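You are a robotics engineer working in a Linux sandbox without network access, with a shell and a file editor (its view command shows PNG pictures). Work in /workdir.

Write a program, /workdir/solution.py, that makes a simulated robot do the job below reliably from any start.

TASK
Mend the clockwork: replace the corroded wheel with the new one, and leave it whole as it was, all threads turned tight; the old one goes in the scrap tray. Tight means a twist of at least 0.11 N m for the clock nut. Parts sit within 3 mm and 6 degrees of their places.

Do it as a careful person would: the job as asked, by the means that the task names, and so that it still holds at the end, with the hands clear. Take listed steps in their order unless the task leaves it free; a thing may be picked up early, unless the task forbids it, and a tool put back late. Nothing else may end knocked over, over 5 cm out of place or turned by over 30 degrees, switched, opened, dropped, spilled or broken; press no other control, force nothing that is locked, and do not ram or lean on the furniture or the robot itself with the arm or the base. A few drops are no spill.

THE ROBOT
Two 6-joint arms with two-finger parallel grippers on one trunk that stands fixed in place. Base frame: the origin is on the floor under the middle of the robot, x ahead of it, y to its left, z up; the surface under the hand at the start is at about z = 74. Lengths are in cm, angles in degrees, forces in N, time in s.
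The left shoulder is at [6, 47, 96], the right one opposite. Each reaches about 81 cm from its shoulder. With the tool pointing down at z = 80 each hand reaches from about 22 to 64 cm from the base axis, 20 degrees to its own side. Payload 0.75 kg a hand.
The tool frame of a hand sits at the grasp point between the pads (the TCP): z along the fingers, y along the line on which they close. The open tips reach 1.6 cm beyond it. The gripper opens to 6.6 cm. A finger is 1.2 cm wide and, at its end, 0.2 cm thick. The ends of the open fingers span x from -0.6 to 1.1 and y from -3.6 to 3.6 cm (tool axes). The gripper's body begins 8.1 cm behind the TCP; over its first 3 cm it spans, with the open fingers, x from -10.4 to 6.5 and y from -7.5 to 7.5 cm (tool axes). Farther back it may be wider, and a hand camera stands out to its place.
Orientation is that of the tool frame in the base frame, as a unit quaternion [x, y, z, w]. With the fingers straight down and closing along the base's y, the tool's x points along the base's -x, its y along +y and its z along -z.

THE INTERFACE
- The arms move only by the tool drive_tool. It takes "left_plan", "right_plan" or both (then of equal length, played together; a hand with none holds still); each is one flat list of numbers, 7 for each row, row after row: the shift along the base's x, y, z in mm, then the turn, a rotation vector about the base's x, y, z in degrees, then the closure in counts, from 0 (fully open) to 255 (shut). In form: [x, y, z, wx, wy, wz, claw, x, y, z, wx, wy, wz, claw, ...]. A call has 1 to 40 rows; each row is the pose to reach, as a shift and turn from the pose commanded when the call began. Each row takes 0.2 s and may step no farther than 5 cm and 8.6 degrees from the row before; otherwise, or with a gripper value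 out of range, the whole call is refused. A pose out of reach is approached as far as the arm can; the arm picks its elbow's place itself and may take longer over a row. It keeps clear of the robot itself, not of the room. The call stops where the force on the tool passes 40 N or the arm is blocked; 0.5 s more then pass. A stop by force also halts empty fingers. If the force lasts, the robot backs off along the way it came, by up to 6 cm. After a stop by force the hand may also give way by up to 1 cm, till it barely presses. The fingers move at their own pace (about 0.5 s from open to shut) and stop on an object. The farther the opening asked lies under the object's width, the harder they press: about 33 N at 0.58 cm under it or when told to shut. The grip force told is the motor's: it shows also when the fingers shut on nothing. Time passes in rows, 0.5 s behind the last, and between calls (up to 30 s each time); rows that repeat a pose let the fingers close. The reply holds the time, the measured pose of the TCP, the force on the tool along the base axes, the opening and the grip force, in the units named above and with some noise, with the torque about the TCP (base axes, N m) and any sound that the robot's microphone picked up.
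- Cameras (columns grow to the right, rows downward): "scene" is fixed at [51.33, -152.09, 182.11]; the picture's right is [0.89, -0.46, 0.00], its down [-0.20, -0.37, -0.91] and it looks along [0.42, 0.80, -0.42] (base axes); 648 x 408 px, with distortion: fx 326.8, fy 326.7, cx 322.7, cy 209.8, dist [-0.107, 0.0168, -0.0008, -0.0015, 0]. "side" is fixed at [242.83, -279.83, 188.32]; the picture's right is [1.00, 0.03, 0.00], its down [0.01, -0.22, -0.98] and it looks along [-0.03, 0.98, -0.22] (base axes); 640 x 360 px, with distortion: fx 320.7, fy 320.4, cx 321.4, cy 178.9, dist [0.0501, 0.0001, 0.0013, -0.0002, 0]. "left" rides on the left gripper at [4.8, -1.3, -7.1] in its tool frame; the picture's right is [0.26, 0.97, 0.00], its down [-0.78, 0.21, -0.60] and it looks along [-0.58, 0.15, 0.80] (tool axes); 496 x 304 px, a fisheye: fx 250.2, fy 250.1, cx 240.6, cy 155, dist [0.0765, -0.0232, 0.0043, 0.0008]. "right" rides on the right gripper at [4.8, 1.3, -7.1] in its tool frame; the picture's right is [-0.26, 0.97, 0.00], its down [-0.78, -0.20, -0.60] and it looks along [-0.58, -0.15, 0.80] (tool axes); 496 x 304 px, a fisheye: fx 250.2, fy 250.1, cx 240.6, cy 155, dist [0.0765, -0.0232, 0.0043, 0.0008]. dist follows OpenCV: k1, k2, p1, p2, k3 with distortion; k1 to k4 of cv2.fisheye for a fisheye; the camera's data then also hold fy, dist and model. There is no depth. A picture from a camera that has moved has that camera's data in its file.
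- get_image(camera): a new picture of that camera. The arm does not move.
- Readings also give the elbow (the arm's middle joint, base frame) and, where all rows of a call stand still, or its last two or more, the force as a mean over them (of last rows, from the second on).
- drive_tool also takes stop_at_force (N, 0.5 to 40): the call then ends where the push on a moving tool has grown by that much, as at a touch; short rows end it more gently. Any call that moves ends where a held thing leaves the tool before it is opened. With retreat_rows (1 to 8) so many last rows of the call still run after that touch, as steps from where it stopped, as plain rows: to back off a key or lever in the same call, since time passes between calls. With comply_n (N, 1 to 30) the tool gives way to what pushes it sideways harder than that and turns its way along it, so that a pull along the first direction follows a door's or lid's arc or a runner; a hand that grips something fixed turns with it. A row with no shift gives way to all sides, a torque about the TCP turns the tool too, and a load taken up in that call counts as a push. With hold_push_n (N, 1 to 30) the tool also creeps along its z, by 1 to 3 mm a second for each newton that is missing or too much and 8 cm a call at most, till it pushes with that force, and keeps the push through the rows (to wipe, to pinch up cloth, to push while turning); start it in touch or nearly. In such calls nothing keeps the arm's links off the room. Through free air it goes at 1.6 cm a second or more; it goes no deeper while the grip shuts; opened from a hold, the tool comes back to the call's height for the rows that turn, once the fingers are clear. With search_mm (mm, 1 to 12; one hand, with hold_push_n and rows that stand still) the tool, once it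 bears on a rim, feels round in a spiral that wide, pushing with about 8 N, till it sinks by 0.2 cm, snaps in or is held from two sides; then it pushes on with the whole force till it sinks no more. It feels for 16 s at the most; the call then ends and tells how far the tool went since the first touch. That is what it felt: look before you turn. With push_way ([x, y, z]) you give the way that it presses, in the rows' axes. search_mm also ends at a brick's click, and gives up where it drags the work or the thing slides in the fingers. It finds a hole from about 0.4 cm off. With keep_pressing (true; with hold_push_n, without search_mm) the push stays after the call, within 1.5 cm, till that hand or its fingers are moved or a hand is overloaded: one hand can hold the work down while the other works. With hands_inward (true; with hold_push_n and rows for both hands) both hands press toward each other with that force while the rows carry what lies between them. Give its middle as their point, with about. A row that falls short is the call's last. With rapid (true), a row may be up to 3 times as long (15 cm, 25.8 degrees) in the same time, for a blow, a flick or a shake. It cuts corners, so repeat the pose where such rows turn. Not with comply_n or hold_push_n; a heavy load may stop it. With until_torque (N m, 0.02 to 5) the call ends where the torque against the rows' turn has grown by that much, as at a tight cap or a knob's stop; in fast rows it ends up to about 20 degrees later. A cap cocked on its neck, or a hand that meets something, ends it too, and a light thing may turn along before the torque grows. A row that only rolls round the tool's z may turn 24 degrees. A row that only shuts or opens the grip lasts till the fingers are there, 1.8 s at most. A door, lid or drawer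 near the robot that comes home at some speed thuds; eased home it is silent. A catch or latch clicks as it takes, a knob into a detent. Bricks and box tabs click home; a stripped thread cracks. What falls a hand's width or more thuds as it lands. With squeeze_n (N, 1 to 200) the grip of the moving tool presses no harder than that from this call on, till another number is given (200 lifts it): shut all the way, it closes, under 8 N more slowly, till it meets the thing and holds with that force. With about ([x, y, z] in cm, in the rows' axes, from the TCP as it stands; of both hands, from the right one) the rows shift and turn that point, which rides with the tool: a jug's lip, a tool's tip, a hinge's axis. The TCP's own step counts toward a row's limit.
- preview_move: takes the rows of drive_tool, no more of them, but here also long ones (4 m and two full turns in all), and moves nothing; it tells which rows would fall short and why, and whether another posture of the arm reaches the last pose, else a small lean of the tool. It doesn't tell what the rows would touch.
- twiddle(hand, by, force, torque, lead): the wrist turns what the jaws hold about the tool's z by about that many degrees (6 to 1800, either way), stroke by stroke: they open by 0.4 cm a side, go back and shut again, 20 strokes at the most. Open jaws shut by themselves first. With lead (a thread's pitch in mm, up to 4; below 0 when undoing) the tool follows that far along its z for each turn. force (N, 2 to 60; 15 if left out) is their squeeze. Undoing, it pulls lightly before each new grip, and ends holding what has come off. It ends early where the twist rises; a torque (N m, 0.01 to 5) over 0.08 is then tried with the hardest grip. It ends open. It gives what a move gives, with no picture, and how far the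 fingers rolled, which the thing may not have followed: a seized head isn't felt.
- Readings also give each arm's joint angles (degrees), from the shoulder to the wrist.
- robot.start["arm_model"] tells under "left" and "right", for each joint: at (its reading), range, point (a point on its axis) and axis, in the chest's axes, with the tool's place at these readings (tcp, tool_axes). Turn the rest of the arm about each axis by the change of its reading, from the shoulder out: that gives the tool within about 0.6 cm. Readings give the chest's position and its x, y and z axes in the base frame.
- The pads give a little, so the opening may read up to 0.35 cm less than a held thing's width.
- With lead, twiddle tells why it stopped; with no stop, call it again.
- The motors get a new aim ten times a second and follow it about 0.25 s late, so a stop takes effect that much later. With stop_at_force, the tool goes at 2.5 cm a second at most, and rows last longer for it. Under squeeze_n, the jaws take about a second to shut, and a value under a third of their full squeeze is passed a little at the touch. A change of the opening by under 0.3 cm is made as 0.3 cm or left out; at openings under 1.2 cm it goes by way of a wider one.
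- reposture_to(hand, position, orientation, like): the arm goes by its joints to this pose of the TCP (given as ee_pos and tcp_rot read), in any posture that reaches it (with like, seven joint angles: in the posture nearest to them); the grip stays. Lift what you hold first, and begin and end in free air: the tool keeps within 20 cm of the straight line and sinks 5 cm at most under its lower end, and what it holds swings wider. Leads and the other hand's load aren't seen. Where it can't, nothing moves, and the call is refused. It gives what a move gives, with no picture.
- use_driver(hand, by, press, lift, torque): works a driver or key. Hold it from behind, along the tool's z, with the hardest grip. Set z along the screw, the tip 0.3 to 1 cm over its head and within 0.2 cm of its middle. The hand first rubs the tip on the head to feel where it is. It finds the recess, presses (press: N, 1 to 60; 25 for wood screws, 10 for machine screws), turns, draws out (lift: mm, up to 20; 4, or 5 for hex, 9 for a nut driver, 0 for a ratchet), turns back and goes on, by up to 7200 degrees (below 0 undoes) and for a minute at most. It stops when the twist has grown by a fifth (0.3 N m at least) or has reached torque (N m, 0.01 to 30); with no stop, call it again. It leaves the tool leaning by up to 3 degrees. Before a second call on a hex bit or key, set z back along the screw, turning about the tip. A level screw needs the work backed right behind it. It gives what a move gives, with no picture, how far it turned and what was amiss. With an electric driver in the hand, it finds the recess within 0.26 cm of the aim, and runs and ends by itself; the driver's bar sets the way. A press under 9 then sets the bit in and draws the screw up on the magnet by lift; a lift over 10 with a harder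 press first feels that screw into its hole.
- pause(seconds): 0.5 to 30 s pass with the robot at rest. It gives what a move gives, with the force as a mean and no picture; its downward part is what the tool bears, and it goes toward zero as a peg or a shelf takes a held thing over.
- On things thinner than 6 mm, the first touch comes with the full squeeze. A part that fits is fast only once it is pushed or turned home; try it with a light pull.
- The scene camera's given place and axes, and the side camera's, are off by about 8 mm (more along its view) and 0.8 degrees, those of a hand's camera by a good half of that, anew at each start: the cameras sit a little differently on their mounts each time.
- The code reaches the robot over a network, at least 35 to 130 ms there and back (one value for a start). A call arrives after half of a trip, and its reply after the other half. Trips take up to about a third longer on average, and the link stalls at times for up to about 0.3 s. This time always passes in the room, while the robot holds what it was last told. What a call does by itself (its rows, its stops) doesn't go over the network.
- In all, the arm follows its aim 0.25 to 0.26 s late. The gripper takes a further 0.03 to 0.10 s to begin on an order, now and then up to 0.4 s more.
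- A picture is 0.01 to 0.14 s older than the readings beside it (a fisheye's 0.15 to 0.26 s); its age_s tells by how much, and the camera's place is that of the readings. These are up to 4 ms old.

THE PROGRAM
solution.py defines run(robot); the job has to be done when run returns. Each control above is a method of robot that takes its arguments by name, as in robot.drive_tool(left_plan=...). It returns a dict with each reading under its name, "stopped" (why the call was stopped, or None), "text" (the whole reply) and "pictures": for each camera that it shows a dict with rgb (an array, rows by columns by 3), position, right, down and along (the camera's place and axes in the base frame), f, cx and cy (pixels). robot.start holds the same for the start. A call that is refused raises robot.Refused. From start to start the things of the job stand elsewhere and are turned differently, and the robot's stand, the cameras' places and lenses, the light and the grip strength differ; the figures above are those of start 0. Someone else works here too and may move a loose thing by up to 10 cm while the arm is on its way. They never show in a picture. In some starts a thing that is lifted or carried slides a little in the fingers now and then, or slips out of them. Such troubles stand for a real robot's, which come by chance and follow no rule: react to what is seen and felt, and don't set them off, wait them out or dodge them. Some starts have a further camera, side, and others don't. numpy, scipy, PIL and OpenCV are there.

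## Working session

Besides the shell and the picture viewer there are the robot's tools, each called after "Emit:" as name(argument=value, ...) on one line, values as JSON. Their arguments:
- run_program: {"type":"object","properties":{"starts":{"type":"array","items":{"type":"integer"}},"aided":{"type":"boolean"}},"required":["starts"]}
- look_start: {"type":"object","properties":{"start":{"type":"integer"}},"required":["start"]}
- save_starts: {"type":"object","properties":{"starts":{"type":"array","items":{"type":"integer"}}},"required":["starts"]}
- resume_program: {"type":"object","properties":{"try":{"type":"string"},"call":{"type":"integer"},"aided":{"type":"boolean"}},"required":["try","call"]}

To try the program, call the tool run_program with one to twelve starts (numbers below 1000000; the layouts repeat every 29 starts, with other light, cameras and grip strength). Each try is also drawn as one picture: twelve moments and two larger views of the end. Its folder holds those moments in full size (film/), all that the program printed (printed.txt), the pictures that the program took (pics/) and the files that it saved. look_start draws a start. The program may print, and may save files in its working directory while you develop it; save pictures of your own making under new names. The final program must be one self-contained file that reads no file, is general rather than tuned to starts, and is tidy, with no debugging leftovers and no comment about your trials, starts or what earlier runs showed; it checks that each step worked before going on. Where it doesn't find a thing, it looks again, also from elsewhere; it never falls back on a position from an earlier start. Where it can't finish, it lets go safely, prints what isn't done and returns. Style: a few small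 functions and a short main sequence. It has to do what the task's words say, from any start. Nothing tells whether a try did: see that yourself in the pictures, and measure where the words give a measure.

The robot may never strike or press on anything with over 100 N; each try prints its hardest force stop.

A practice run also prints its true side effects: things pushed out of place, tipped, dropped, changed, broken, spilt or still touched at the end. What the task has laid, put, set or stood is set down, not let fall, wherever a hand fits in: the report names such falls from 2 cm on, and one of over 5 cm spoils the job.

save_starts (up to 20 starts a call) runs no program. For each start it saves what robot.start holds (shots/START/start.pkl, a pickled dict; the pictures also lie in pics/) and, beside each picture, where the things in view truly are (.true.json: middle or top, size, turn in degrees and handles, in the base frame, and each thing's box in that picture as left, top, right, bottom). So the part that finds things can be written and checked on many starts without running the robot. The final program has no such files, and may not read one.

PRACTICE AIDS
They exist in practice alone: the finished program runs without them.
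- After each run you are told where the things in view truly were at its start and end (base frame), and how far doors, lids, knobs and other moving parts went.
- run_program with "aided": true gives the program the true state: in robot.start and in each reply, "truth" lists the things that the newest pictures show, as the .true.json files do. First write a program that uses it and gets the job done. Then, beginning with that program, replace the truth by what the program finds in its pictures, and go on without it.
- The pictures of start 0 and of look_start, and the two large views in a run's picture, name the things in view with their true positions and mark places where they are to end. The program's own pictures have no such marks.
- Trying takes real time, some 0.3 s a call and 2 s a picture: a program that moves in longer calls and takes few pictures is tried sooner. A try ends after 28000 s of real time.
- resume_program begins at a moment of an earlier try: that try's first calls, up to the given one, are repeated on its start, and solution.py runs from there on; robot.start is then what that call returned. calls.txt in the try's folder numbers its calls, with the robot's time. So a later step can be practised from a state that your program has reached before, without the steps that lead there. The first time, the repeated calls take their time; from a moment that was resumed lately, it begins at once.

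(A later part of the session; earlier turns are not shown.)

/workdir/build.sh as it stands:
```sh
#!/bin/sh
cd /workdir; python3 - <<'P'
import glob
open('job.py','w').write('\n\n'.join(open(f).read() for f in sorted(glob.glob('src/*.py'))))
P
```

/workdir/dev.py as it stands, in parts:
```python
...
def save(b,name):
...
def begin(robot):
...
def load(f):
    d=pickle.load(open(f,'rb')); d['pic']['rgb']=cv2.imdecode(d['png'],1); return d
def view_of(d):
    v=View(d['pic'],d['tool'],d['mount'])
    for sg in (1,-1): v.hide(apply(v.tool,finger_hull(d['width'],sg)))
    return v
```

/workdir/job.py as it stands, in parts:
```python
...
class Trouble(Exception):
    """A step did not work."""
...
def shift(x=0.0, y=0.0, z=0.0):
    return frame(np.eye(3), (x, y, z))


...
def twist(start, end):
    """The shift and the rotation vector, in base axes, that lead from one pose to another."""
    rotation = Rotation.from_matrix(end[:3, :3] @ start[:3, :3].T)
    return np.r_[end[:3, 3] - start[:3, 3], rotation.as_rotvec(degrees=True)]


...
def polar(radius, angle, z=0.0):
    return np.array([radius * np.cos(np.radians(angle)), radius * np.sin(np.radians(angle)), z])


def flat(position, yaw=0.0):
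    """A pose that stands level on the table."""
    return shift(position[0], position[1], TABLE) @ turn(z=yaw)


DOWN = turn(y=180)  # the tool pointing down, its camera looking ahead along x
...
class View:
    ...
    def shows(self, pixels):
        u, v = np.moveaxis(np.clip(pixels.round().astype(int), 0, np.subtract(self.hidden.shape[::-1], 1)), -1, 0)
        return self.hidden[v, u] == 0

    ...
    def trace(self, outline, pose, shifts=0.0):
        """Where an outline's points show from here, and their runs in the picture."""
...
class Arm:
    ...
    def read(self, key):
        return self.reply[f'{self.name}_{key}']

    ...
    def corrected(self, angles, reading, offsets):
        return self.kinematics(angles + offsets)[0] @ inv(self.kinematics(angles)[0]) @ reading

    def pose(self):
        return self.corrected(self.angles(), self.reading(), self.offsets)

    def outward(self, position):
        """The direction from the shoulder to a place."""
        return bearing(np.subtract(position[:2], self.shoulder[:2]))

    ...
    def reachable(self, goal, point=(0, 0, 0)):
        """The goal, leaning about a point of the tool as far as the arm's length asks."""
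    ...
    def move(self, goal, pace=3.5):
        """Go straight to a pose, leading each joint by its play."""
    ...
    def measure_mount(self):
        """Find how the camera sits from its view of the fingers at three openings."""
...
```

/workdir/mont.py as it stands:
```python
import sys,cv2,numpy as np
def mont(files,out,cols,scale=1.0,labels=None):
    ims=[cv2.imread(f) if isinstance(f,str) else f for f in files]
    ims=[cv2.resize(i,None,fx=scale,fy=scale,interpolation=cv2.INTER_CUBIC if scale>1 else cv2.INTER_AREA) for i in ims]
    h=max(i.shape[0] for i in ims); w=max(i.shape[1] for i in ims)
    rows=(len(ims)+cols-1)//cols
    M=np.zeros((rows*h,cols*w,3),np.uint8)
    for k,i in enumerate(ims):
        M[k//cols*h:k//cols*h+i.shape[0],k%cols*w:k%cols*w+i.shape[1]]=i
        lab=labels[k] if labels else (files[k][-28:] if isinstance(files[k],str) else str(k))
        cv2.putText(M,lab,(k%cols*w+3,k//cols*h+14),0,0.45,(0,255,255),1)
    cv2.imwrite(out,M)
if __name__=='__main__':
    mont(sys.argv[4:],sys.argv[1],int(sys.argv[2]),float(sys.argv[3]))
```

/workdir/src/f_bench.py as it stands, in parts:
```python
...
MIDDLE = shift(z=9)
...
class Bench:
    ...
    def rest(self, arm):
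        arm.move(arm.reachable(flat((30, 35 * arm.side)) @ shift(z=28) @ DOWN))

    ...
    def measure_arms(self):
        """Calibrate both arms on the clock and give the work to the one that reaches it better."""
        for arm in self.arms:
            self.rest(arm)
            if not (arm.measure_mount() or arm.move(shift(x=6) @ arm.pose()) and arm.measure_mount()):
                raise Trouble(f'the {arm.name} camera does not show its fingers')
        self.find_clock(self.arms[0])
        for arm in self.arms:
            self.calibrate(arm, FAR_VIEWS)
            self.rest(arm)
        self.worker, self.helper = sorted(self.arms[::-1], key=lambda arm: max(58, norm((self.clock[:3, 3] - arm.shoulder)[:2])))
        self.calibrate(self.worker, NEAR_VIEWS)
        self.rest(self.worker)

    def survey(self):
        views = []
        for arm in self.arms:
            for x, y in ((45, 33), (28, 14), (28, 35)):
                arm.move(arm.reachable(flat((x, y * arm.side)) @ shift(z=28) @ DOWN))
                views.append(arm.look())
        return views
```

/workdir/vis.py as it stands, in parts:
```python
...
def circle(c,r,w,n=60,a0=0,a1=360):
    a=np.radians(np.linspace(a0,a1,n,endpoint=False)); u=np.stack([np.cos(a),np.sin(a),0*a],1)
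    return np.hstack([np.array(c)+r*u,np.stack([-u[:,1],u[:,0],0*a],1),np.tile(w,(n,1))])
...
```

Emit:
run_program(starts=[3,22], aided=true)

```text
start 3: the program ran to its end; ended at 80 s after 54 calls; force stops 0; side effects: none; picture: runs/021_start3/film.png
truly, at the start (base frame, cm): clock movement middle [43.0, -9.1, 80.8], turned -108.0 degrees; hour wheel middle [43.0, -9.1, 83.3], turned -108.0 degrees; new wheel middle [37.1, 14.3, 74.9], turned -37.0 degrees; dial ring middle [43.6, -9.3, 83.2], turned -108.0 degrees; minute hand middle [46.1, -10.1, 85.8], turned -108.0 degrees; hour hand middle [45.2, -9.8, 84.7], turned -108.0 degrees; clock nut middle [43.0, -9.1, 87.1], turned -108.0 degrees; corroded wheel middle [41.1, -5.4, 81.7], turned -108.0 degrees; scrap tray top [52.0, -36.0, 74.4], turned -90.0 degrees; scrap tray middle [52.0, -36.0, 75.2], turned -90.0 degrees
truly, at the end (base frame, cm): clock movement middle [43.0, -9.1, 80.8], turned -108.0 degrees; hour wheel middle [43.0, -9.1, 83.3], turned -108.0 degrees; new wheel middle [37.1, 14.3, 74.9], turned -37.0 degrees; dial ring middle [43.6, -9.3, 83.2], turned -108.0 degrees; minute hand middle [46.1, -10.1, 85.8], turned -108.0 degrees; hour hand middle [45.2, -9.8, 84.7], turned -108.0 degrees; clock nut middle [43.0, -9.1, 87.1], turned -108.0 degrees; corroded wheel middle [41.1, -5.4, 81.7], turned -108.0 degrees; scrap tray top [52.0, -36.0, 74.4], turned -90.0 degrees; scrap tray middle [52.0, -36.0, 75.2], turned -90.0 degrees
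.0 moved [ 0.21 -0.28 -0.1  -0.01 -0.01 -0.03]
  [10] search calibrate<measure_arms score 0.76 at [42.8  -9.49 74.  ] yaw -18
  [10] fit calibrate<measure_arms share 0.72 at [42.65 -9.37 74.02] yaw -18.7 tilt 0.2 moved [-0.16  0.15  0.02 -0.22 -0.09 -0.32]
  [11] search calibrate<measure_arms score 0.94 at [43.43 -9.76 74.  ] yaw -16
  [11] fit calibrate<measure_arms share 0.82 at [43.55 -9.94 73.98] yaw -16.7 tilt 2.6 moved [-0.06  0.18 -0.03 -2.27 -1.17 -1.15]
  [12] search calibrate<measure_arms score 0.81 at [43.2  -8.58 74.  ] yaw -18
  [12] fit calibrate<measure_arms share 0.80 at [43.21 -8.81 73.94] yaw -18.1 tilt 0.4 moved [-0.01 -0.18 -0.06 -0.33 -0.18 -0.2 ]
  [13] search calibrate<measure_arms score 0.82 at [43.55 -7.94 74.  ] yaw -18
  [13] fit calibrate<measure_arms share 0.86 at [43.45 -8.21 73.87] yaw -17.7 tilt 0.1 moved [-0.09 -0.26 -0.13 -0.06  0.08 -0.13]
  [14] search calibrate<measure_arms score 0.80 at [43.61 -8.61 74.  ] yaw -18
  [14] fit calibrate<measure_arms share 0.80 at [43.28 -8.71 74.09] yaw -17.8 tilt 0.3 moved [-0.31 -0.15  0.09  0.29  0.17  0.12]
  [15] search calibrate<measure_arms score 0.92 at [43.47 -8.78 74.  ] yaw -18
  [15] fit calibrate<measure_arms share 0.99 at [43.23 -8.76 74.01] yaw -17.9 tilt 0.3 moved [-0.27 -0.01  0.01  0.22 -0.14  0.14]
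  [16] search calibrate<measure_arms score 0.92 at [43.09 -8.32 74.  ] yaw -18
  [16] fit calibrate<measure_arms share 0.93 at [43.   -8.64 74.01] yaw -18.0 tilt 0.1 moved [-0.08 -0.32  0.01  0.02  0.09  0.06]
  [17] search calibrate<measure_arms score 0.98 at [43.12 -8.74 74.  ] yaw -18
  [17] fit calibrate<measure_arms share 0.97 at [43.2  -8.73 73.95] yaw -17.9 tilt 0.3 moved [ 0.05  0.05 -0.05 -0.18 -0.19  0.1 ]
left [-0.46  0.02  0.18  0.57 -0.65  2.7 ]
right [-0.53  0.03  0.05  2.31 -0.84  0.3 ]
worker right clock [43.13 -8.73 74.  ] -17.94861589822194 [43.0, -9.1, 80.8] yaw -18 tilt 0 z [74.0, 87.6]
    left [ 0.04  0.02  0.1   0.18  0.32 -0.1 ]
    left [-0.05  0.05 -0.04  0.22  0.21  0.26]
    left [ 0.08  0.01 -0.01  0.1   0.21  0.02]
    left [-0.07 -0.16  0.02 -0.1  -0.01 -0.2 ]
    right [-0.02  0.07  0.05 -0.16 -0.03  0.06]
    right [-0.03 -0.09 -0.03 -0.45 -0.2  -0.12]
    right [-0.06  0.01 -0.02 -0.22 -0.06 -0.16]
    right [ 0.06 -0.06  0.05  0.13  0.17  0.03]
    right [ 0.1  -0.04  0.    0.17 -0.11  0.07]
    right [-0.06  0.04  0.01  0.05  0.1   0.04]
    right [ 0.04  0.03 -0.04 -0.16 -0.17  0.09]
=== STATE survey t=79.6 calls 54
real 66.6642005443573

start 22: the program ran to its end; ended at 86 s after 61 calls; force stops 0; side effects: none; picture: runs/021_start22/film.png
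truly, at the start (base frame, cm): clock movement middle [48.0, 6.4, 80.8], turned -76.0 degrees; hour wheel middle [48.0, 6.4, 83.3], turned -76.0 degrees; new wheel middle [46.8, 33.2, 74.9], turned 125.0 degrees; dial ring middle [48.7, 6.6, 83.2], turned -76.0 degrees; clock nut middle [48.0, 6.4, 87.1], turned -76.0 degrees; corroded wheel middle [44.5, 8.6, 81.7], turned -76.0 degrees; scrap tray top [59.6, -16.9, 74.4], turned 174.0 degrees; scrap tray middle [59.6, -16.9, 75.2], turned 174.0 degrees
truly, at the end (base frame, cm): clock movement middle [48.0, 6.4, 80.8], turned -76.0 degrees; hour wheel middle [48.0, 6.4, 83.3], turned -76.0 degrees; new wheel middle [46.8, 33.2, 74.9], turned 125.0 degrees; dial ring middle [48.7, 6.6, 83.2], turned -76.0 degrees; clock nut middle [48.0, 6.4, 87.1], turned -76.0 degrees; corroded wheel middle [44.5, 8.6, 81.7], turned -76.0 degrees; scrap tray top [59.6, -16.9, 74.4], turned 174.0 degrees; scrap tray middle [59.6, -16.9, 75.2], turned 174.0 degrees
01 74.16] yaw 12.0 tilt 0.5 moved [ 0.11  0.24  0.16 -0.16 -0.5   0.14]
  [13] search calibrate<measure_arms score 0.89 at [46.9   6.24 74.  ] yaw 12
  [13] fit calibrate<measure_arms share 0.88 at [47.29  6.27 73.62] yaw 12.3 tilt 0.6 moved [ 0.47 -0.03 -0.38  0.33  0.52 -0.09]
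  [14] search calibrate<measure_arms score 0.40 at [48.3  9.1 74. ] yaw 16
  [14] fit calibrate<measure_arms share 0.76 at [47.54  8.11 75.33] yaw 15.5 tilt 2.2 moved [-0.95 -1.29  1.32  1.87 -1.21 -0.3 ]
  [15] search calibrate<measure_arms score 0.63 at [47.66  6.02 74.  ] yaw 13
  [15] fit calibrate<measure_arms share 0.68 at [47.64  6.23 73.95] yaw 13.0 tilt 0.4 moved [ 0.03  0.18 -0.05  0.17  0.33 -0.09]
  [16] search calibrate<measure_arms score 0.67 at [47.47  6.63 74.  ] yaw 13
  [16] fit calibrate<measure_arms share 0.82 at [47.58  6.68 73.95] yaw 13.4 tilt 0.4 moved [ 0.16  0.08 -0.05 -0.22  0.3   0.04]
  [17] search calibrate<measure_arms score 0.71 at [47.77  6.44 74.  ] yaw 13
  [17] fit calibrate<measure_arms share 0.61 at [47.66  6.02 74.16] yaw 13.8 tilt 0.3 moved [-0.06 -0.4   0.16 -0.14  0.29  0.52]
  [18] search calibrate<measure_arms score 0.89 at [47.56  6.21 74.  ] yaw 13
  [18] fit calibrate<measure_arms share 0.90 at [47.84  6.09 74.09] yaw 12.9 tilt 0.6 moved [ 0.2  -0.09  0.09 -0.24 -0.52 -0.09]
  [19] search calibrate<measure_arms score 0.93 at [47.65  5.99 74.  ] yaw 13
  [19] fit calibrate<measure_arms share 0.96 at [47.41  6.01 74.  ] yaw 12.8 tilt 0.8 moved [-0.12  0.    0.    0.12  0.81 -0.12]
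  [20] search calibrate<measure_arms score 0.87 at [48.08  6.03 74.  ] yaw 13
  [20] fit calibrate<measure_arms share 0.95 at [47.8   6.   74.03] yaw 12.7 tilt 0.5 moved [-0.34 -0.06  0.03  0.13 -0.44 -0.11]
left [ 0.17 -0.28 -0.93  0.96  0.63 -3.81]
right [ 0.17  0.45  0.03 -1.54  1.65  3.4 ]
worker left clock [47.69  6.02 74.  ] 12.84275800484736 [48.0, 6.4, 80.8] yaw 14 tilt 0 z [74.0, 87.6]
    left [-0.12 -0.04  0.05  0.13 -0.38 -0.16]
    left [ 0.02  0.02 -0.1   0.43 -0.26  0.16]
    left [ 0.15  0.08  0.11  0.11 -0.6   0.14]
    left [-0.12  0.01 -0.28  0.28  0.21  0.  ]
    right [ 0.14  0.09  0.02 -0.1  -0.34 -0.12]
    right [ 0.01 -0.06 -0.06  0.07  0.14 -0.04]
    right [-0.15  0.05 -0.   -0.04  0.23  0.04]
    right [-0.01 -0.25  0.07 -0.2   0.28  0.33]
    left [ 0.11 -0.    0.   -0.21 -0.43 -0.02]
    left [-0.07  0.01 -0.01  0.06  0.74 -0.08]
    left [ 0.03 -0.04  0.02  0.11 -0.33 -0.1 ]
=== STATE survey t=85.5 calls 61
real 73.33310031890869
```

```bash
cd /workdir; cat > dv.py <<'E'
"""dv.py RUN cols scale n...  draws the fits of those pictures (n or n:k for k-th fit)"""
import sys,pickle,glob
from dev import *
from mont import mont
def fits(run):
    out=[]
    try:
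        with open(f'{run}/fits.pkl','rb') as f:
            while True: out.append(pickle.load(f))
    except (EOFError,FileNotFoundError): pass
    return out
def draw(v,outline,T,im,sc,col=(0,0,255),hid=None):
    _,px,_=v.trace(outline,T)
    ok=v.shows(px) if hid is None else ~hid[np.clip(px[:,1].round().astype(int),0,303),np.clip(px[:,0].round().astype(int),0,495)]
    for p,o in zip(px,ok):
        if o: cv2.circle(im,tuple(int(x) for x in ((p+.5)*sc-.5)*16),int(10+3*sc),col,-1,cv2.LINE_AA,4)
def runof(r): return r if '/' in r else (glob.glob(f'/workdir/runs/{int(r.split("_")[0]):03d}_start{r.split("_")[1]}') if '_' in r else glob.glob(f'/workdir/runs/{int(r):03d}_*'))[0]
if __name__=='__main__':
    run=runof(sys.argv[1]); cols=int(sys.argv[2]); sc=float(sys.argv[3]); F=fits(run); ims=[]; labs=[]; crop='c' in sys.argv; plain='p' in sys.argv
    for a in sys.argv[4:]:
        if a in 'cp': continue
        for n in (range(int(a.split('-')[0]),int(a.split('-')[1])+1) if '-' in a else [int(a)]):
            d=load(f'{run}/snap_{n:03d}.pkl'); v=view_of(d); im=cv2.resize(d['pic']['rgb'][...,::-1],None,fx=sc,fy=sc,interpolation=cv2.INTER_CUBIC)
            last={}
            for f in F:
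                if f[1]==n and 'mount' not in f[0]: last[f[0]]=f
            if not plain:
              for f,col in zip(last.values(),((0,0,255),(255,0,255),(0,255,0),(255,255,0))): draw(v,f[2],f[4],im,sc,col,np.unpackbits(f[5]).reshape(304,496)>0)
            if crop: im=im[:int(220*sc),int(130*sc):int(350*sc)]
            ims.append(im); labs.append(f"{n} {d['tag'].split('<',1)[-1]}")
    mont(ims,'/workdir/v/m1.png',cols,1,labs)
E
python3 dv.py 21_22 4 1 6-25; head -30 runs/021_start22/printed.txt
```

```text
  [2] search measure_mount<measure_arms score 0.71 at [ 0.4 -0.3  0. ] yaw 180
  [0] fit measure_mount<measure_arms share 0.39 at [ 0.23 -0.25  0.06] yaw 178.5 tilt 0.8 moved [-0.21  0.27  0.06 -0.76 -0.19 -1.48]
  [5] search measure_mount<measure_arms score 0.67 at [ 0.4 -0.3  0. ] yaw 180
  [3] fit measure_mount<measure_arms share 0.41 at [ 0.24 -0.26  0.08] yaw 178.6 tilt 0.7 moved [-0.21  0.26  0.07 -0.71 -0.24 -1.41]
  [8] search measure_mount<measure_arms score 0.69 at [0.2 0.3 0. ] yaw 180
  [6] fit measure_mount<measure_arms share 0.93 at [ 0.36  0.24 -0.45] yaw -179.9 tilt 0.5 moved [ 0.09 -0.08 -0.5   0.12 -0.54  0.1 ]
  [9] search find_clock<measure_arms score 1.00 at [47.33  7.36 74.  ] yaw 0
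  [9] fit find_clock<measure_arms share 0.91 at [47.89  7.57 73.39] yaw -0.0 tilt 1.1 moved [ 0.51  0.04 -0.62  1.09 -0.28  0.  ]
  [9] search find_clock<measure_arms score 0.83 at [47.89  7.57 73.39] yaw 17
  [10] search calibrate<measure_arms score 0.77 at [48.24  7.4  74.  ] yaw 17
  [10] fit calibrate<measure_arms share 0.79 at [48.48  7.51 73.18] yaw 16.7 tilt 1.4 moved [ 0.16 -0.11 -0.82  1.37 -0.46 -0.33]
  [11] search calibrate<measure_arms score 0.81 at [48.31  6.98 74.  ] yaw 17
  [11] fit calibrate<measure_arms share 0.83 at [48.39  7.06 73.86] yaw 17.1 tilt 0.1 moved [ 0.08  0.06 -0.14  0.14 -0.02  0.42]
  [12] search calibrate<measure_arms score 0.81 at [47.48  5.8  74.  ] yaw 12
  [12] fit calibrate<measure_arms share 0.82 at [47.67  6.01 74.16] yaw 12.0 tilt 0.5 moved [ 0.11  0.24  0.16 -0.16 -0.5   0.14]
  [13] search calibrate<measure_arms score 0.89 at [46.9   6.24 74.  ] yaw 12
  [13] fit calibrate<measure_arms share 0.88 at [47.29  6.27 73.62] yaw 12.3 tilt 0.6 moved [ 0.47 -0.03 -0.38  0.33  0.52 -0.09]
  [14] search calibrate<measure_arms score 0.40 at [48.3  9.1 74. ] yaw 16
  [14] fit calibrate<measure_arms share 0.76 at [47.54  8.11 75.33] yaw 15.5 tilt 2.2 moved [-0.95 -1.29  1.32  1.87 -1.21 -0.3 ]
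  [15] search calibrate<measure_arms score 0.63 at [47.66  6.02 74.  ] yaw 13
  [15] fit calibrate<measure_arms share 0.68 at [47.64  6.23 73.95] yaw 13.0 tilt 0.4 moved [ 0.03  0.18 -0.05  0.17  0.33 -0.09]
  [16] search calibrate<measure_arms score 0.67 at [47.47  6.63 74.  ] yaw 13
  [16] fit calibrate<measure_arms share 0.82 at [47.58  6.68 73.95] yaw 13.4 tilt 0.4 moved [ 0.16  0.08 -0.05 -0.22  0.3   0.04]
  [17] search calibrate<measure_arms score 0.71 at [47.77  6.44 74.  ] yaw 13
  [17] fit calibrate<measure_arms share 0.61 at [47.66  6.02 74.16] yaw 13.8 tilt 0.3 moved [-0.06 -0.4   0.16 -0.14  0.29  0.52]
  [18] search calibrate<measure_arms score 0.89 at [47.56  6.21 74.  ] yaw 13
  [18] fit calibrate<measure_arms share 0.90 at [47.84  6.09 74.09] yaw 12.9 tilt 0.6 moved [ 0.2  -0.09  0.09 -0.24 -0.52 -0.09]
  [19] search calibrate<measure_arms score 0.93 at [47.65  5.99 74.  ] yaw 13
  [19] fit calibrate<measure_arms share 0.96 at [47.41  6.01 74.  ] yaw 12.8 tilt 0.8 moved [-0.12  0.    0.    0.12  0.81 -0.12]
  [20] search calibrate<measure_arms score 0.87 at [48.08  6.03 74.  ] yaw 13
```

View /workdir/v/m1.png

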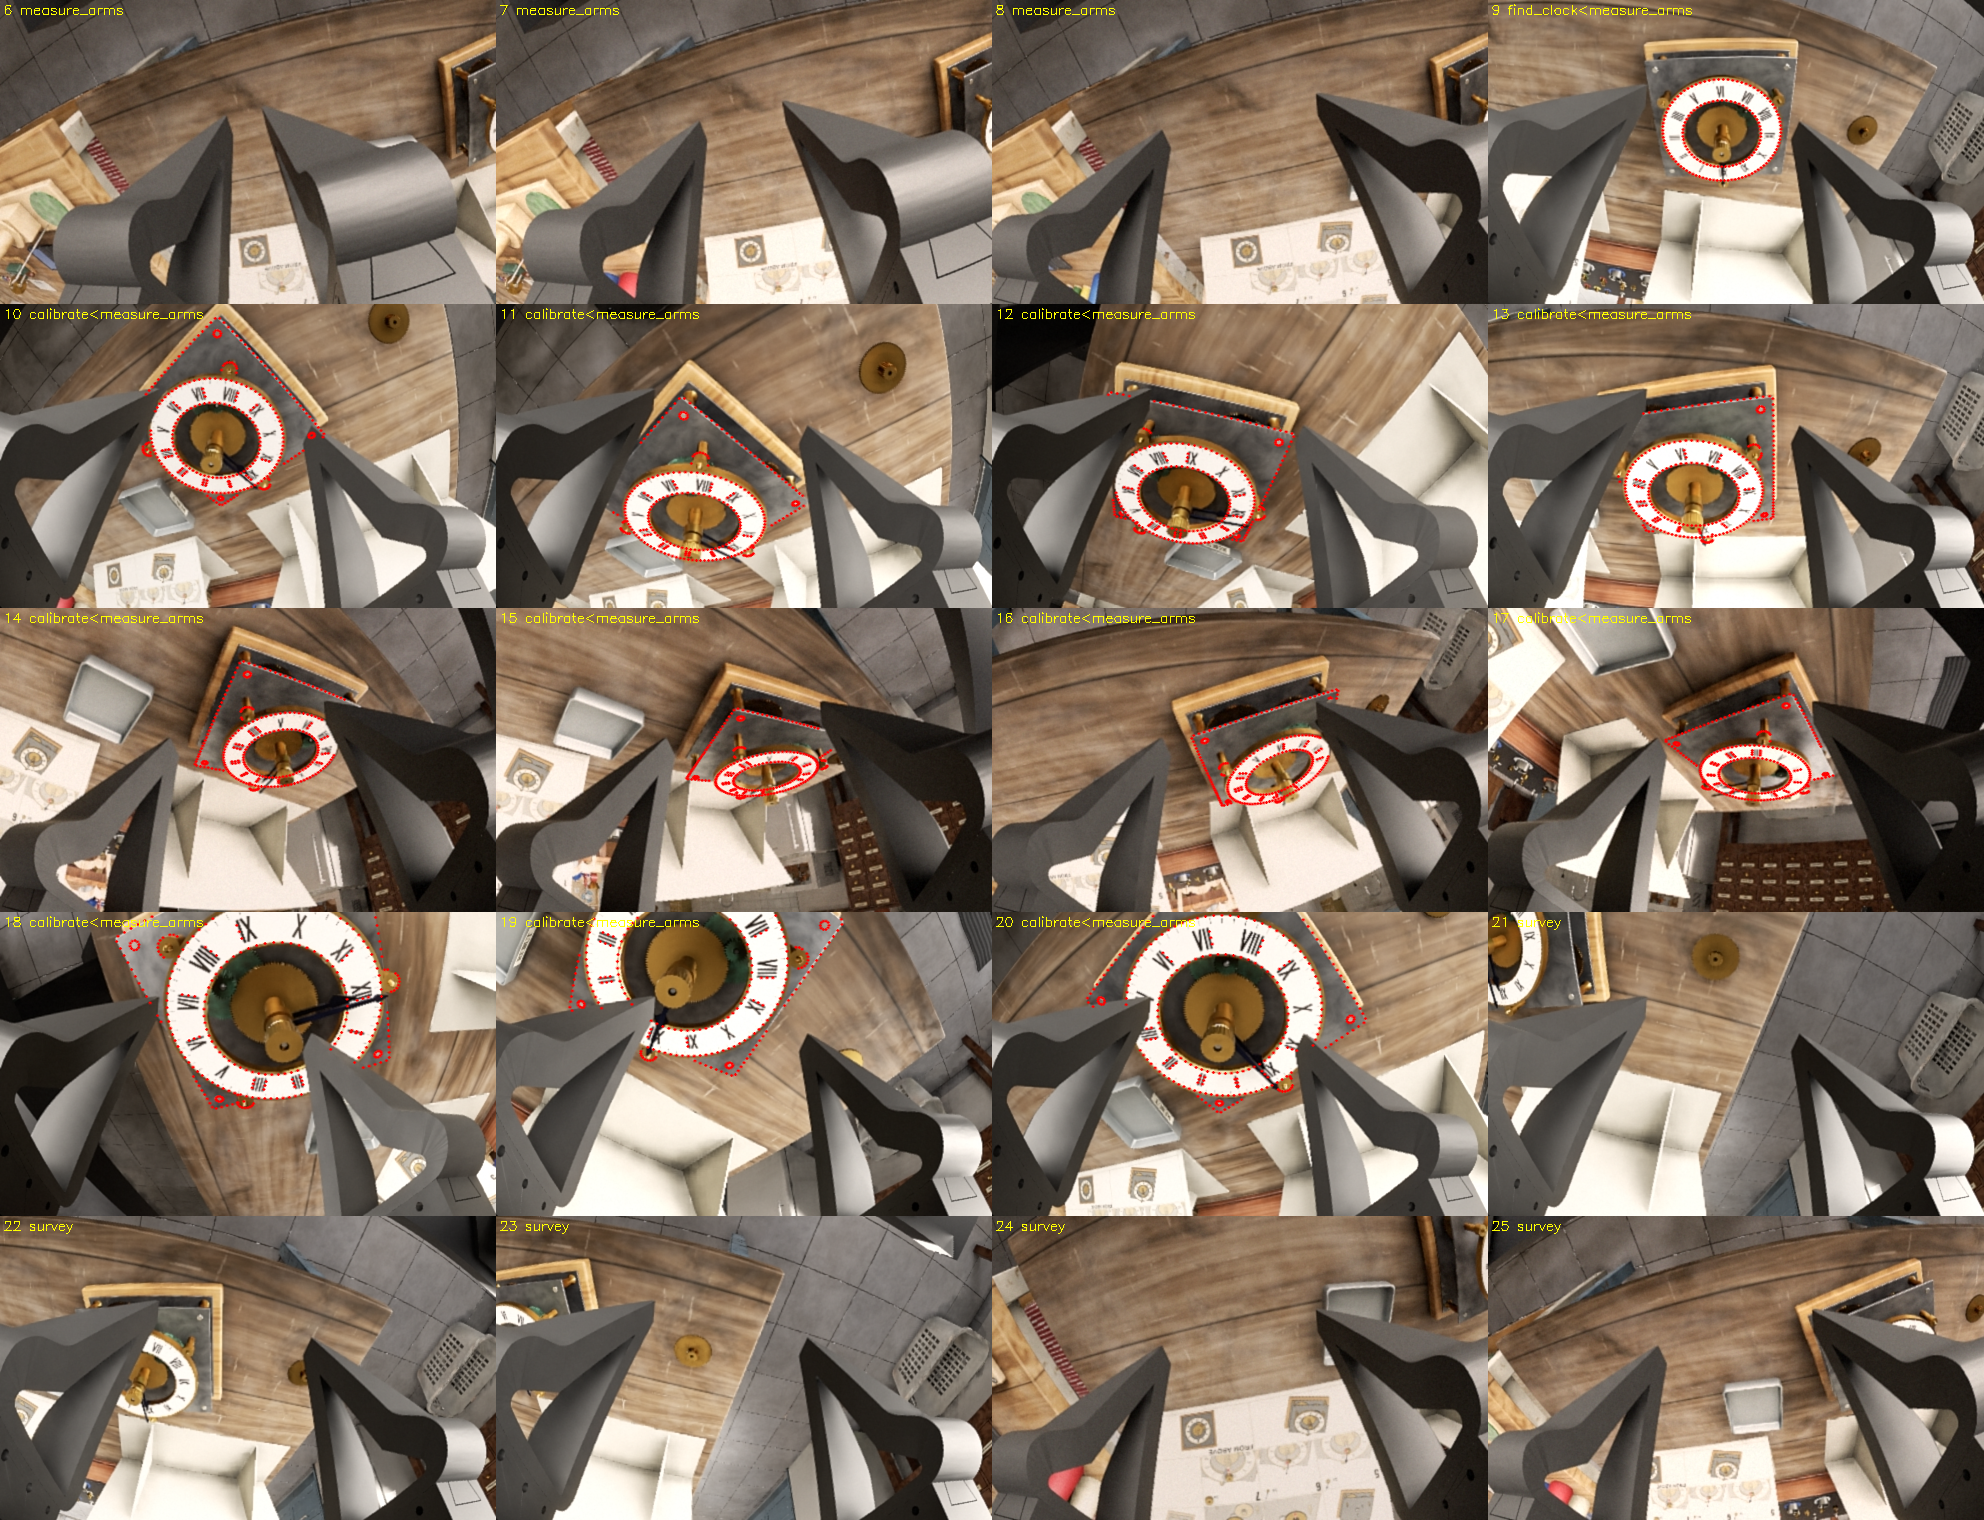

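```bash
cd /workdir; python3 - <<'E'
s=open('src/f_bench.py').read()
s=s.replace("""        for arm in self.arms:
            self.rest(arm)
            if not (arm.measure_mount() or arm.move(shift(x=6) @ arm.pose()) and arm.measure_mount()):
                raise Trouble(f'the {arm.name} camera does not show its fingers')
        self.find_clock""","""        for arm in self.arms:
            if not (arm.measure_mount() or arm.move(shift(x=6) @ arm.pose()) and arm.measure_mount()):
                raise Trouble(f'the {arm.name} camera does not show its fingers')
            self.rest(arm)
        self.find_clock""")
open('src/f_bench.py','w').write(s)
E
./build.sh
cat > solution.py <<'E'
import sys,time; sys.path.insert(0,'/workdir')
from dev import *
import io,contextlib
def run(robot):
    b,_=begin(robot); t0=time.time()
    with open('log.txt','w') as f, contextlib.redirect_stdout(f):
        b.measure_arms()
        b.survey(); save(b,'survey')
        a=b.worker; p=b.clock[:3,3]+polar(25,a.outward(b.clock[:3,3])+180); p[0]=max(p[0],30)
        a.move(a.reachable(flat(p,0)@shift(z=22)@DOWN)); a.move(a.reachable(flat(p,0)@shift(z=10)@DOWN))
        m=a.mount; a.measure_mount()
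    R=np.array([twist(b.clock@MIDDLE,arm.corrected(angles,reading,arm.offsets)@seen) for arm,angles,reading,seen in b.sightings])
    print(a.name,len(R),'rms',np.sqrt((R**2).mean(0)),'mount change',twist(m,a.mount))
E
```

```text
(no output)
```

Emit:
run_program(starts=[29,30,31,33,34,35,36,37,38,39,43,44], aided=true)

```text
start 29: the program ran to its end; ended at 89 s after 62 calls; force stops 0; side effects: none; picture: runs/022_start29/film.png
truly, at the start (base frame, cm): clock movement middle [46.3, -5.0, 80.8], turned -74.0 degrees; hour wheel middle [46.3, -5.0, 83.3], turned -74.0 degrees; new wheel middle [53.9, 20.1, 74.9], turned 165.0 degrees; dial ring middle [47.0, -4.8, 83.2], turned -74.0 degrees; corroded wheel middle [42.6, -2.9, 81.7], turned -74.0 degrees; scrap tray top [52.0, -36.0, 74.4], turned -90.0 degrees
truly, at the end (base frame, cm): clock movement middle [46.3, -5.0, 80.8], turned -74.0 degrees; hour wheel middle [46.3, -5.0, 83.3], turned -74.0 degrees; new wheel middle [53.9, 20.1, 74.9], turned 165.0 degrees; dial ring middle [47.0, -4.8, 83.2], turned -74.0 degrees; minute hand middle [49.5, -4.1, 85.8], turned -74.0 degrees; hour hand middle [48.5, -4.3, 84.7], turned -74.0 degrees; corroded wheel middle [42.6, -2.9, 81.7], turned -74.0 degrees; scrap tray top [52.0, -36.0, 74.4], turned -90.0 degrees; scrap tray middle [52.0, -36.0, 75.2], turned -90.0 degrees; leaflet middle [71.9, -32.8, 87.3], turned -91.0 degrees
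right 11 rms [0.06 0.09 0.08 0.39 0.22 0.1 ] mount change [-0.01 -0.    0.03  0.04 -0.03 -0.01]

start 30: the program ran to its end; ended at 88 s after 62 calls; force stops 0; side effects: none; picture: runs/022_start30/film.png
truly, at the start (base frame, cm): clock movement middle [41.0, -3.7, 80.8], turned -95.0 degrees; hour wheel middle [41.0, -3.7, 83.3], turned -95.0 degrees; new wheel middle [52.5, 14.0, 74.9], turned 88.0 degrees; dial ring middle [41.7, -3.8, 83.2], turned -95.0 degrees; minute hand middle [44.3, -4.0, 85.8], turned -95.0 degrees; hour hand middle [43.4, -3.9, 84.7], turned -95.0 degrees; clock nut middle [41.0, -3.7, 87.1], turned -95.0 degrees; corroded wheel middle [38.4, -0.5, 81.7], turned -95.0 degrees; scrap tray top [47.0, -41.0, 74.4], turned -90.0 degrees
truly, at the end (base frame, cm): clock movement middle [41.0, -3.7, 80.8], turned -95.0 degrees; hour wheel middle [41.0, -3.7, 83.3], turned -95.0 degrees; new wheel middle [52.5, 14.0, 74.9], turned 88.0 degrees; dial ring middle [41.7, -3.8, 83.2], turned -95.0 degrees; minute hand middle [44.3, -4.0, 85.8], turned -95.0 degrees; hour hand middle [43.4, -3.9, 84.7], turned -95.0 degrees; clock nut middle [41.0, -3.7, 87.1], turned -95.0 degrees; corroded wheel middle [38.4, -0.5, 81.7], turned -95.0 degrees; scrap tray top [47.0, -41.0, 74.4], turned -90.0 degrees; scrap tray middle [47.0, -41.0, 75.2], turned -90.0 degrees; leaflet middle [65.9, -39.9, 87.3], turned -92.0 degrees
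right 11 rms [0.05 0.06 0.07 0.21 0.14 0.11] mount change [-0.01  0.02  0.02  0.07 -0.02  0.11]

start 31: the program ran to its end; ended at 93 s after 62 calls; force stops 0; side effects: none; picture: runs/022_start31/film.png
truly, at the start (base frame, cm): clock movement middle [45.8, 8.0, 80.8], turned -143.0 degrees; hour wheel middle [45.8, 8.0, 83.3], turned -143.0 degrees; new wheel middle [55.8, 36.3, 74.9], turned -13.0 degrees; dial ring middle [46.2, 7.4, 83.2], turned -143.0 degrees; minute hand middle [47.8, 5.3, 85.8], turned -143.0 degrees; hour hand middle [47.2, 6.1, 84.7], turned -143.0 degrees; clock nut middle [45.8, 8.0, 87.1], turned -143.0 degrees; corroded wheel middle [46.4, 12.1, 81.7], turned -143.0 degrees; scrap tray top [52.0, -36.0, 74.4], turned -90.0 degrees; leaflet middle [74.1, 24.5, 87.3], turned 90.0 degrees
truly, at the end (base frame, cm): clock movement middle [45.8, 8.0, 80.8], turned -143.0 degrees; hour wheel middle [45.8, 8.0, 83.3], turned -143.0 degrees; new wheel middle [55.8, 36.3, 74.9], turned -13.0 degrees; dial ring middle [46.2, 7.4, 83.2], turned -143.0 degrees; minute hand middle [47.8, 5.3, 85.8], turned -143.0 degrees; hour hand middle [47.2, 6.1, 84.7], turned -143.0 degrees; clock nut middle [45.8, 8.0, 87.1], turned -143.0 degrees; corroded wheel middle [46.4, 12.1, 81.7], turned -143.0 degrees; scrap tray top [52.0, -36.0, 74.4], turned -90.0 degrees; scrap tray middle [52.0, -36.0, 75.2], turned -90.0 degrees
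left 11 rms [0.08 0.16 0.07 0.16 0.23 0.17] mount change [ 0.01 -0.   -0.02  0.02 -0.06 -0.02]

start 33: the program ran to its end; ended at 94 s after 69 calls; force stops 0; side effects: none; picture: runs/022_start33/film.png
truly, at the start (base frame, cm): clock movement middle [44.1, 7.9, 80.8], turned -95.0 degrees; hour wheel middle [44.1, 7.9, 83.3], turned -95.0 degrees; new wheel middle [50.2, -10.3, 74.9], turned 84.0 degrees; dial ring middle [44.8, 7.9, 83.2], turned -95.0 degrees; minute hand middle [47.4, 7.6, 85.8], turned -95.0 degrees; hour hand middle [46.5, 7.7, 84.7], turned -95.0 degrees; clock nut middle [44.1, 7.9, 87.1], turned -95.0 degrees; corroded wheel middle [41.4, 11.1, 81.7], turned -95.0 degrees; scrap tray top [57.0, -41.0, 74.4], turned -90.0 degrees
truly, at the end (base frame, cm): clock movement middle [44.1, 7.9, 80.8], turned -95.0 degrees; hour wheel middle [44.1, 7.9, 83.3], turned -95.0 degrees; new wheel middle [50.2, -10.3, 74.9], turned 84.0 degrees; dial ring middle [44.8, 7.9, 83.2], turned -95.0 degrees; minute hand middle [47.4, 7.6, 85.8], turned -95.0 degrees; hour hand middle [46.5, 7.7, 84.7], turned -95.0 degrees; clock nut middle [44.1, 7.9, 87.1], turned -95.0 degrees; corroded wheel middle [41.4, 11.1, 81.7], turned -95.0 degrees; scrap tray top [57.0, -41.0, 74.4], turned -90.0 degrees; scrap tray middle [57.0, -41.0, 75.2], turned -90.0 degrees
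left 11 rms [0.09 0.06 0.04 0.17 0.15 0.15] mount change [-0.01 -0.    0.01  0.01  0.03  0.01]

start 34: the program ran to its end; ended at 92 s after 62 calls; force stops 0; side effects: none; picture: runs/022_start34/film.png
truly, at the start (base frame, cm): clock movement middle [45.3, 9.9, 80.8], turned -44.0 degrees; hour wheel middle [45.3, 9.9, 83.3], turned -44.0 degrees; new wheel middle [46.7, 34.1, 74.9], turned -75.0 degrees; dial ring middle [45.8, 10.4, 83.2], turned -44.0 degrees; minute hand middle [47.6, 12.2, 85.8], turned -44.0 degrees; hour hand middle [46.9, 11.5, 84.7], turned -44.0 degrees; clock nut middle [45.3, 9.9, 87.1], turned -44.0 degrees; corroded wheel middle [41.1, 9.8, 81.7], turned -44.0 degrees; scrap tray top [52.0, -36.0, 74.4], turned -90.0 degrees; leaflet middle [74.1, 24.5, 87.3], turned 90.0 degrees
truly, at the end (base frame, cm): clock movement middle [45.3, 9.9, 80.8], turned -44.0 degrees; hour wheel middle [45.3, 9.9, 83.3], turned -44.0 degrees; new wheel middle [46.7, 34.1, 74.9], turned -75.0 degrees; dial ring middle [45.8, 10.4, 83.2], turned -44.0 degrees; minute hand middle [47.6, 12.2, 85.8], turned -44.0 degrees; hour hand middle [46.9, 11.5, 84.7], turned -44.0 degrees; clock nut middle [45.3, 9.9, 87.1], turned -44.0 degrees; corroded wheel middle [41.1, 9.8, 81.7], turned -44.0 degrees; scrap tray top [52.0, -36.0, 74.4], turned -90.0 degrees; scrap tray middle [52.0, -36.0, 75.2], turned -90.0 degrees
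left 11 rms [0.08 0.08 0.05 0.15 0.22 0.1 ] mount change [-0.   -0.01 -0.02 -0.01 -0.01 -0.08]

start 35: the program ran to its end; ended at 87 s after 62 calls; force stops 0; side effects: none; picture: runs/022_start35/film.png
truly, at the start (base frame, cm): clock movement middle [42.8, -8.0, 80.8], turned -109.0 degrees; hour wheel middle [42.8, -8.0, 83.3], turned -109.0 degrees; new wheel middle [37.0, 13.7, 74.9], turned 179.0 degrees; dial ring middle [43.5, -8.2, 83.2], turned -109.0 degrees; minute hand middle [46.0, -9.1, 85.8], turned -109.0 degrees; hour hand middle [45.0, -8.7, 84.7], turned -109.0 degrees; clock nut middle [42.8, -8.0, 87.1], turned -109.0 degrees; corroded wheel middle [41.0, -4.2, 81.7], turned -109.0 degrees; scrap tray top [47.0, -36.0, 74.4], turned -90.0 degrees; scrap tray middle [47.0, -36.0, 75.2], turned -90.0 degrees; leaflet middle [69.9, -35.6, 87.3], turned -91.0 degrees; leaflet middle [69.1, 24.5, 87.3], turned 90.0 degrees
truly, at the end (base frame, cm): clock movement middle [42.8, -8.0, 80.8], turned -109.0 degrees; hour wheel middle [42.8, -8.0, 83.3], turned -109.0 degrees; new wheel middle [37.0, 13.7, 74.9], turned 179.0 degrees; dial ring middle [43.5, -8.2, 83.2], turned -109.0 degrees; minute hand middle [46.0, -9.1, 85.8], turned -109.0 degrees; hour hand middle [45.0, -8.7, 84.7], turned -109.0 degrees; clock nut middle [42.8, -8.0, 87.1], turned -109.0 degrees; corroded wheel middle [41.0, -4.2, 81.7], turned -109.0 degrees; scrap tray top [47.0, -36.0, 74.4], turned -90.0 degrees; scrap tray middle [47.0, -36.0, 75.2], turned -90.0 degrees; leaflet middle [69.9, -35.6, 87.3], turned -91.0 degrees
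right 11 rms [0.06 0.05 0.04 0.16 0.13 0.13] mount change [ 0.01  0.   -0.02  0.02 -0.01  0.01]

start 36: the program ran to its end; ended at 89 s after 62 calls; force stops 0; side effects: none; picture: runs/022_start36/film.png
truly, at the start (base frame, cm): clock movement middle [46.9, 8.3, 80.8], turned -56.0 degrees; hour wheel middle [46.9, 8.3, 83.3], turned -56.0 degrees; new wheel middle [42.0, 32.9, 74.9], turned -167.0 degrees; dial ring middle [47.4, 8.7, 83.2], turned -56.0 degrees; minute hand middle [49.6, 10.1, 85.8], turned -56.0 degrees; hour hand middle [48.8, 9.6, 84.7], turned -56.0 degrees; clock nut middle [46.9, 8.3, 87.1], turned -56.0 degrees; corroded wheel middle [42.7, 9.1, 81.7], turned -56.0 degrees; scrap tray top [52.0, -36.0, 74.4], turned -90.0 degrees; scrap tray middle [52.0, -36.0, 75.2], turned -90.0 degrees
truly, at the end (base frame, cm): clock movement middle [46.9, 8.3, 80.8], turned -56.0 degrees; hour wheel middle [46.9, 8.3, 83.3], turned -56.0 degrees; new wheel middle [42.0, 32.9, 74.9], turned -167.0 degrees; dial ring middle [47.4, 8.7, 83.2], turned -56.0 degrees; clock nut middle [46.9, 8.3, 87.1], turned -56.0 degrees; corroded wheel middle [42.7, 9.1, 81.7], turned -56.0 degrees; scrap tray top [52.0, -36.0, 74.4], turned -90.0 degrees; scrap tray middle [52.0, -36.0, 75.2], turned -90.0 degrees
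left 11 rms [0.06 0.09 0.05 0.14 0.25 0.23] mount change [ 0.02 -0.02 -0.05 -0.03 -0.06 -0.09]

start 37: the program ran to its end; ended at 94 s after 69 calls; force stops 0; side effects: none; picture: runs/022_start37/film.png
truly, at the start (base frame, cm): clock movement middle [44.3, -8.8, 80.8], turned -47.0 degrees; hour wheel middle [44.3, -8.8, 83.3], turned -47.0 degrees; new wheel middle [52.7, 19.6, 74.9], turned 127.0 degrees; dial ring middle [44.8, -8.3, 83.2], turned -47.0 degrees; minute hand middle [46.7, -6.5, 85.8], turned -47.0 degrees; hour hand middle [46.0, -7.2, 84.7], turned -47.0 degrees; clock nut middle [44.3, -8.8, 87.1], turned -47.0 degrees; corroded wheel middle [40.1, -8.6, 81.7], turned -47.0 degrees; scrap tray top [52.0, -46.0, 74.4], turned -90.0 degrees
truly, at the end (base frame, cm): clock movement middle [44.3, -8.8, 80.8], turned -47.0 degrees; hour wheel middle [44.3, -8.8, 83.3], turned -47.0 degrees; new wheel middle [52.7, 19.6, 74.9], turned 127.0 degrees; dial ring middle [44.8, -8.3, 83.2], turned -47.0 degrees; minute hand middle [46.7, -6.5, 85.8], turned -47.0 degrees; hour hand middle [46.0, -7.2, 84.7], turned -47.0 degrees; clock nut middle [44.3, -8.8, 87.1], turned -47.0 degrees; corroded wheel middle [40.1, -8.6, 81.7], turned -47.0 degrees; scrap tray middle [52.0, -46.0, 75.2], turned -90.0 degrees; leaflet middle [72.0, -34.9, 87.3], turned -90.0 degrees
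right 11 rms [0.06 0.08 0.05 0.17 0.2  0.11] mount change [ 0.01 -0.    0.   -0.03 -0.14  0.01]

start 38: the program ran to its end; ended at 91 s after 62 calls; force stops 0; side effects: none; picture: runs/022_start38/film.png
truly, at the start (base frame, cm): clock movement middle [46.7, -8.8, 80.8], turned -146.0 degrees; hour wheel middle [46.7, -8.8, 83.3], turned -146.0 degrees; new wheel middle [42.6, 15.5, 74.9], turned -60.0 degrees; dial ring middle [47.0, -9.4, 83.2], turned -146.0 degrees; minute hand middle [48.5, -11.5, 85.8], turned -146.0 degrees; hour hand middle [48.0, -10.7, 84.7], turned -146.0 degrees; clock nut middle [46.7, -8.8, 87.1], turned -146.0 degrees; corroded wheel middle [47.5, -4.7, 81.7], turned -146.0 degrees; scrap tray top [52.0, -36.0, 74.4], turned -90.0 degrees
truly, at the end (base frame, cm): clock movement middle [46.7, -8.8, 80.8], turned -146.0 degrees; hour wheel middle [46.7, -8.8, 83.3], turned -146.0 degrees; new wheel middle [42.6, 15.5, 74.9], turned -60.0 degrees; dial ring middle [47.0, -9.4, 83.2], turned -146.0 degrees; minute hand middle [48.5, -11.5, 85.8], turned -146.0 degrees; hour hand middle [48.0, -10.7, 84.7], turned -146.0 degrees; clock nut middle [46.7, -8.8, 87.1], turned -146.0 degrees; corroded wheel middle [47.5, -4.7, 81.7], turned -146.0 degrees; scrap tray top [52.0, -36.0, 74.4], turned -90.0 degrees; scrap tray middle [52.0, -36.0, 75.2], turned -90.0 degrees
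right 11 rms [0.08 0.07 0.05 0.27 0.16 0.16] mount change [ 0.01  0.   -0.   -0.01 -0.08  0.04]

start 39: the program ran to its end; ended at 87 s after 62 calls; force stops 0; side effects: none; picture: runs/022_start39/film.png
truly, at the start (base frame, cm): clock movement middle [41.8, -4.5, 80.8], turned -121.0 degrees; hour wheel middle [41.8, -4.5, 83.3], turned -121.0 degrees; new wheel middle [42.1, 30.4, 74.9], turned 42.0 degrees; dial ring middle [42.4, -4.8, 83.2], turned -121.0 degrees; minute hand middle [44.6, -6.2, 85.8], turned -121.0 degrees; hour hand middle [43.8, -5.7, 84.7], turned -121.0 degrees; clock nut middle [41.8, -4.5, 87.1], turned -121.0 degrees; corroded wheel middle [40.8, -0.4, 81.7], turned -121.0 degrees; scrap tray top [47.0, -46.0, 74.4], turned -90.0 degrees; leaflet middle [69.0, -32.3, 87.3], turned -87.0 degrees; scrap tray middle [47.0, -46.0, 75.2], turned -90.0 degrees; leaflet middle [69.1, 14.5, 87.3], turned 90.0 degrees
truly, at the end (base frame, cm): clock movement middle [41.8, -4.5, 80.8], turned -121.0 degrees; hour wheel middle [41.8, -4.5, 83.3], turned -121.0 degrees; new wheel middle [42.1, 30.4, 74.9], turned 42.0 degrees; dial ring middle [42.4, -4.8, 83.2], turned -121.0 degrees; minute hand middle [44.6, -6.2, 85.8], turned -121.0 degrees; hour hand middle [43.8, -5.7, 84.7], turned -121.0 degrees; clock nut middle [41.8, -4.5, 87.1], turned -121.0 degrees; corroded wheel middle [40.8, -0.4, 81.7], turned -121.0 degrees; scrap tray top [47.0, -46.0, 74.4], turned -90.0 degrees; scrap tray middle [47.0, -46.0, 75.2], turned -90.0 degrees; leaflet middle [69.0, -32.3, 87.3], turned -87.0 degrees
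right 11 rms [0.07 0.08 0.03 0.17 0.15 0.08] mount change [ 0.    0.03 -0.01  0.08 -0.05  0.15]

start 43: the program ran to its end; ended at 87 s after 62 calls; force stops 0; side effects: none; picture: runs/022_start43/film.png
truly, at the start (base frame, cm): clock movement middle [41.1, -1.9, 80.8], turned -89.0 degrees; hour wheel middle [41.1, -1.9, 83.3], turned -89.0 degrees; new wheel middle [50.9, 19.9, 74.9], turned -102.0 degrees; dial ring middle [41.8, -1.9, 83.2], turned -89.0 degrees; minute hand middle [44.4, -1.8, 85.8], turned -89.0 degrees; hour hand middle [43.4, -1.9, 84.7], turned -89.0 degrees; clock nut middle [41.1, -1.9, 87.1], turned -89.0 degrees; corroded wheel middle [38.0, 1.0, 81.7], turned -89.0 degrees; scrap tray top [43.7, -24.1, 74.4], turned -33.0 degrees; scrap tray middle [43.7, -24.1, 75.2], turned -33.0 degrees
truly, at the end (base frame, cm): clock movement middle [41.1, -1.9, 80.8], turned -89.0 degrees; hour wheel middle [41.1, -1.9, 83.3], turned -89.0 degrees; new wheel middle [50.9, 19.9, 74.9], turned -102.0 degrees; dial ring middle [41.8, -1.9, 83.2], turned -89.0 degrees; minute hand middle [44.4, -1.8, 85.8], turned -89.0 degrees; hour hand middle [43.4, -1.9, 84.7], turned -89.0 degrees; clock nut middle [41.1, -1.9, 87.1], turned -89.0 degrees; corroded wheel middle [38.0, 1.0, 81.7], turned -89.0 degrees; scrap tray top [43.7, -24.1, 74.4], turned -33.0 degrees; scrap tray middle [43.7, -24.1, 75.2], turned -33.0 degrees; leaflet middle [66.8, -45.2, 87.3], turned -92.0 degrees
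right 11 rms [0.05 0.04 0.08 0.21 0.16 0.09] mount change [ 0.02 -0.   -0.04 -0.05 -0.08  0.02]

start 44: the program ran to its end; ended at 91 s after 62 calls; force stops 0; side effects: none; picture: runs/022_start44/film.png
truly, at the start (base frame, cm): clock movement middle [38.9, 0.6, 80.8], turned -96.0 degrees; hour wheel middle [38.9, 0.6, 83.3], turned -96.0 degrees; new wheel middle [56.7, 13.2, 74.9], turned 162.0 degrees; dial ring middle [39.6, 0.5, 83.2], turned -96.0 degrees; minute hand middle [42.2, 0.3, 85.8], turned -96.0 degrees; hour hand middle [41.2, 0.4, 84.7], turned -96.0 degrees; clock nut middle [38.9, 0.6, 87.1], turned -96.0 degrees; corroded wheel middle [36.2, 3.8, 81.7], turned -96.0 degrees; scrap tray top [52.0, -46.0, 74.4], turned -90.0 degrees
truly, at the end (base frame, cm): clock movement middle [38.9, 0.6, 80.8], turned -96.0 degrees; hour wheel middle [38.9, 0.6, 83.3], turned -96.0 degrees; new wheel middle [56.7, 13.2, 74.9], turned 162.0 degrees; dial ring middle [39.6, 0.5, 83.2], turned -96.0 degrees; minute hand middle [42.2, 0.3, 85.8], turned -96.0 degrees; hour hand middle [41.2, 0.4, 84.7], turned -96.0 degrees; clock nut middle [38.9, 0.6, 87.1], turned -96.0 degrees; corroded wheel middle [36.2, 3.8, 81.7], turned -96.0 degrees; scrap tray top [52.0, -46.0, 74.4], turned -90.0 degrees; scrap tray middle [52.0, -46.0, 75.2], turned -90.0 degrees
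right 11 rms [0.05 0.04 0.03 0.21 0.18 0.12] mount change [ 0.02  0.02 -0.02  0.06 -0.1   0.11]
```

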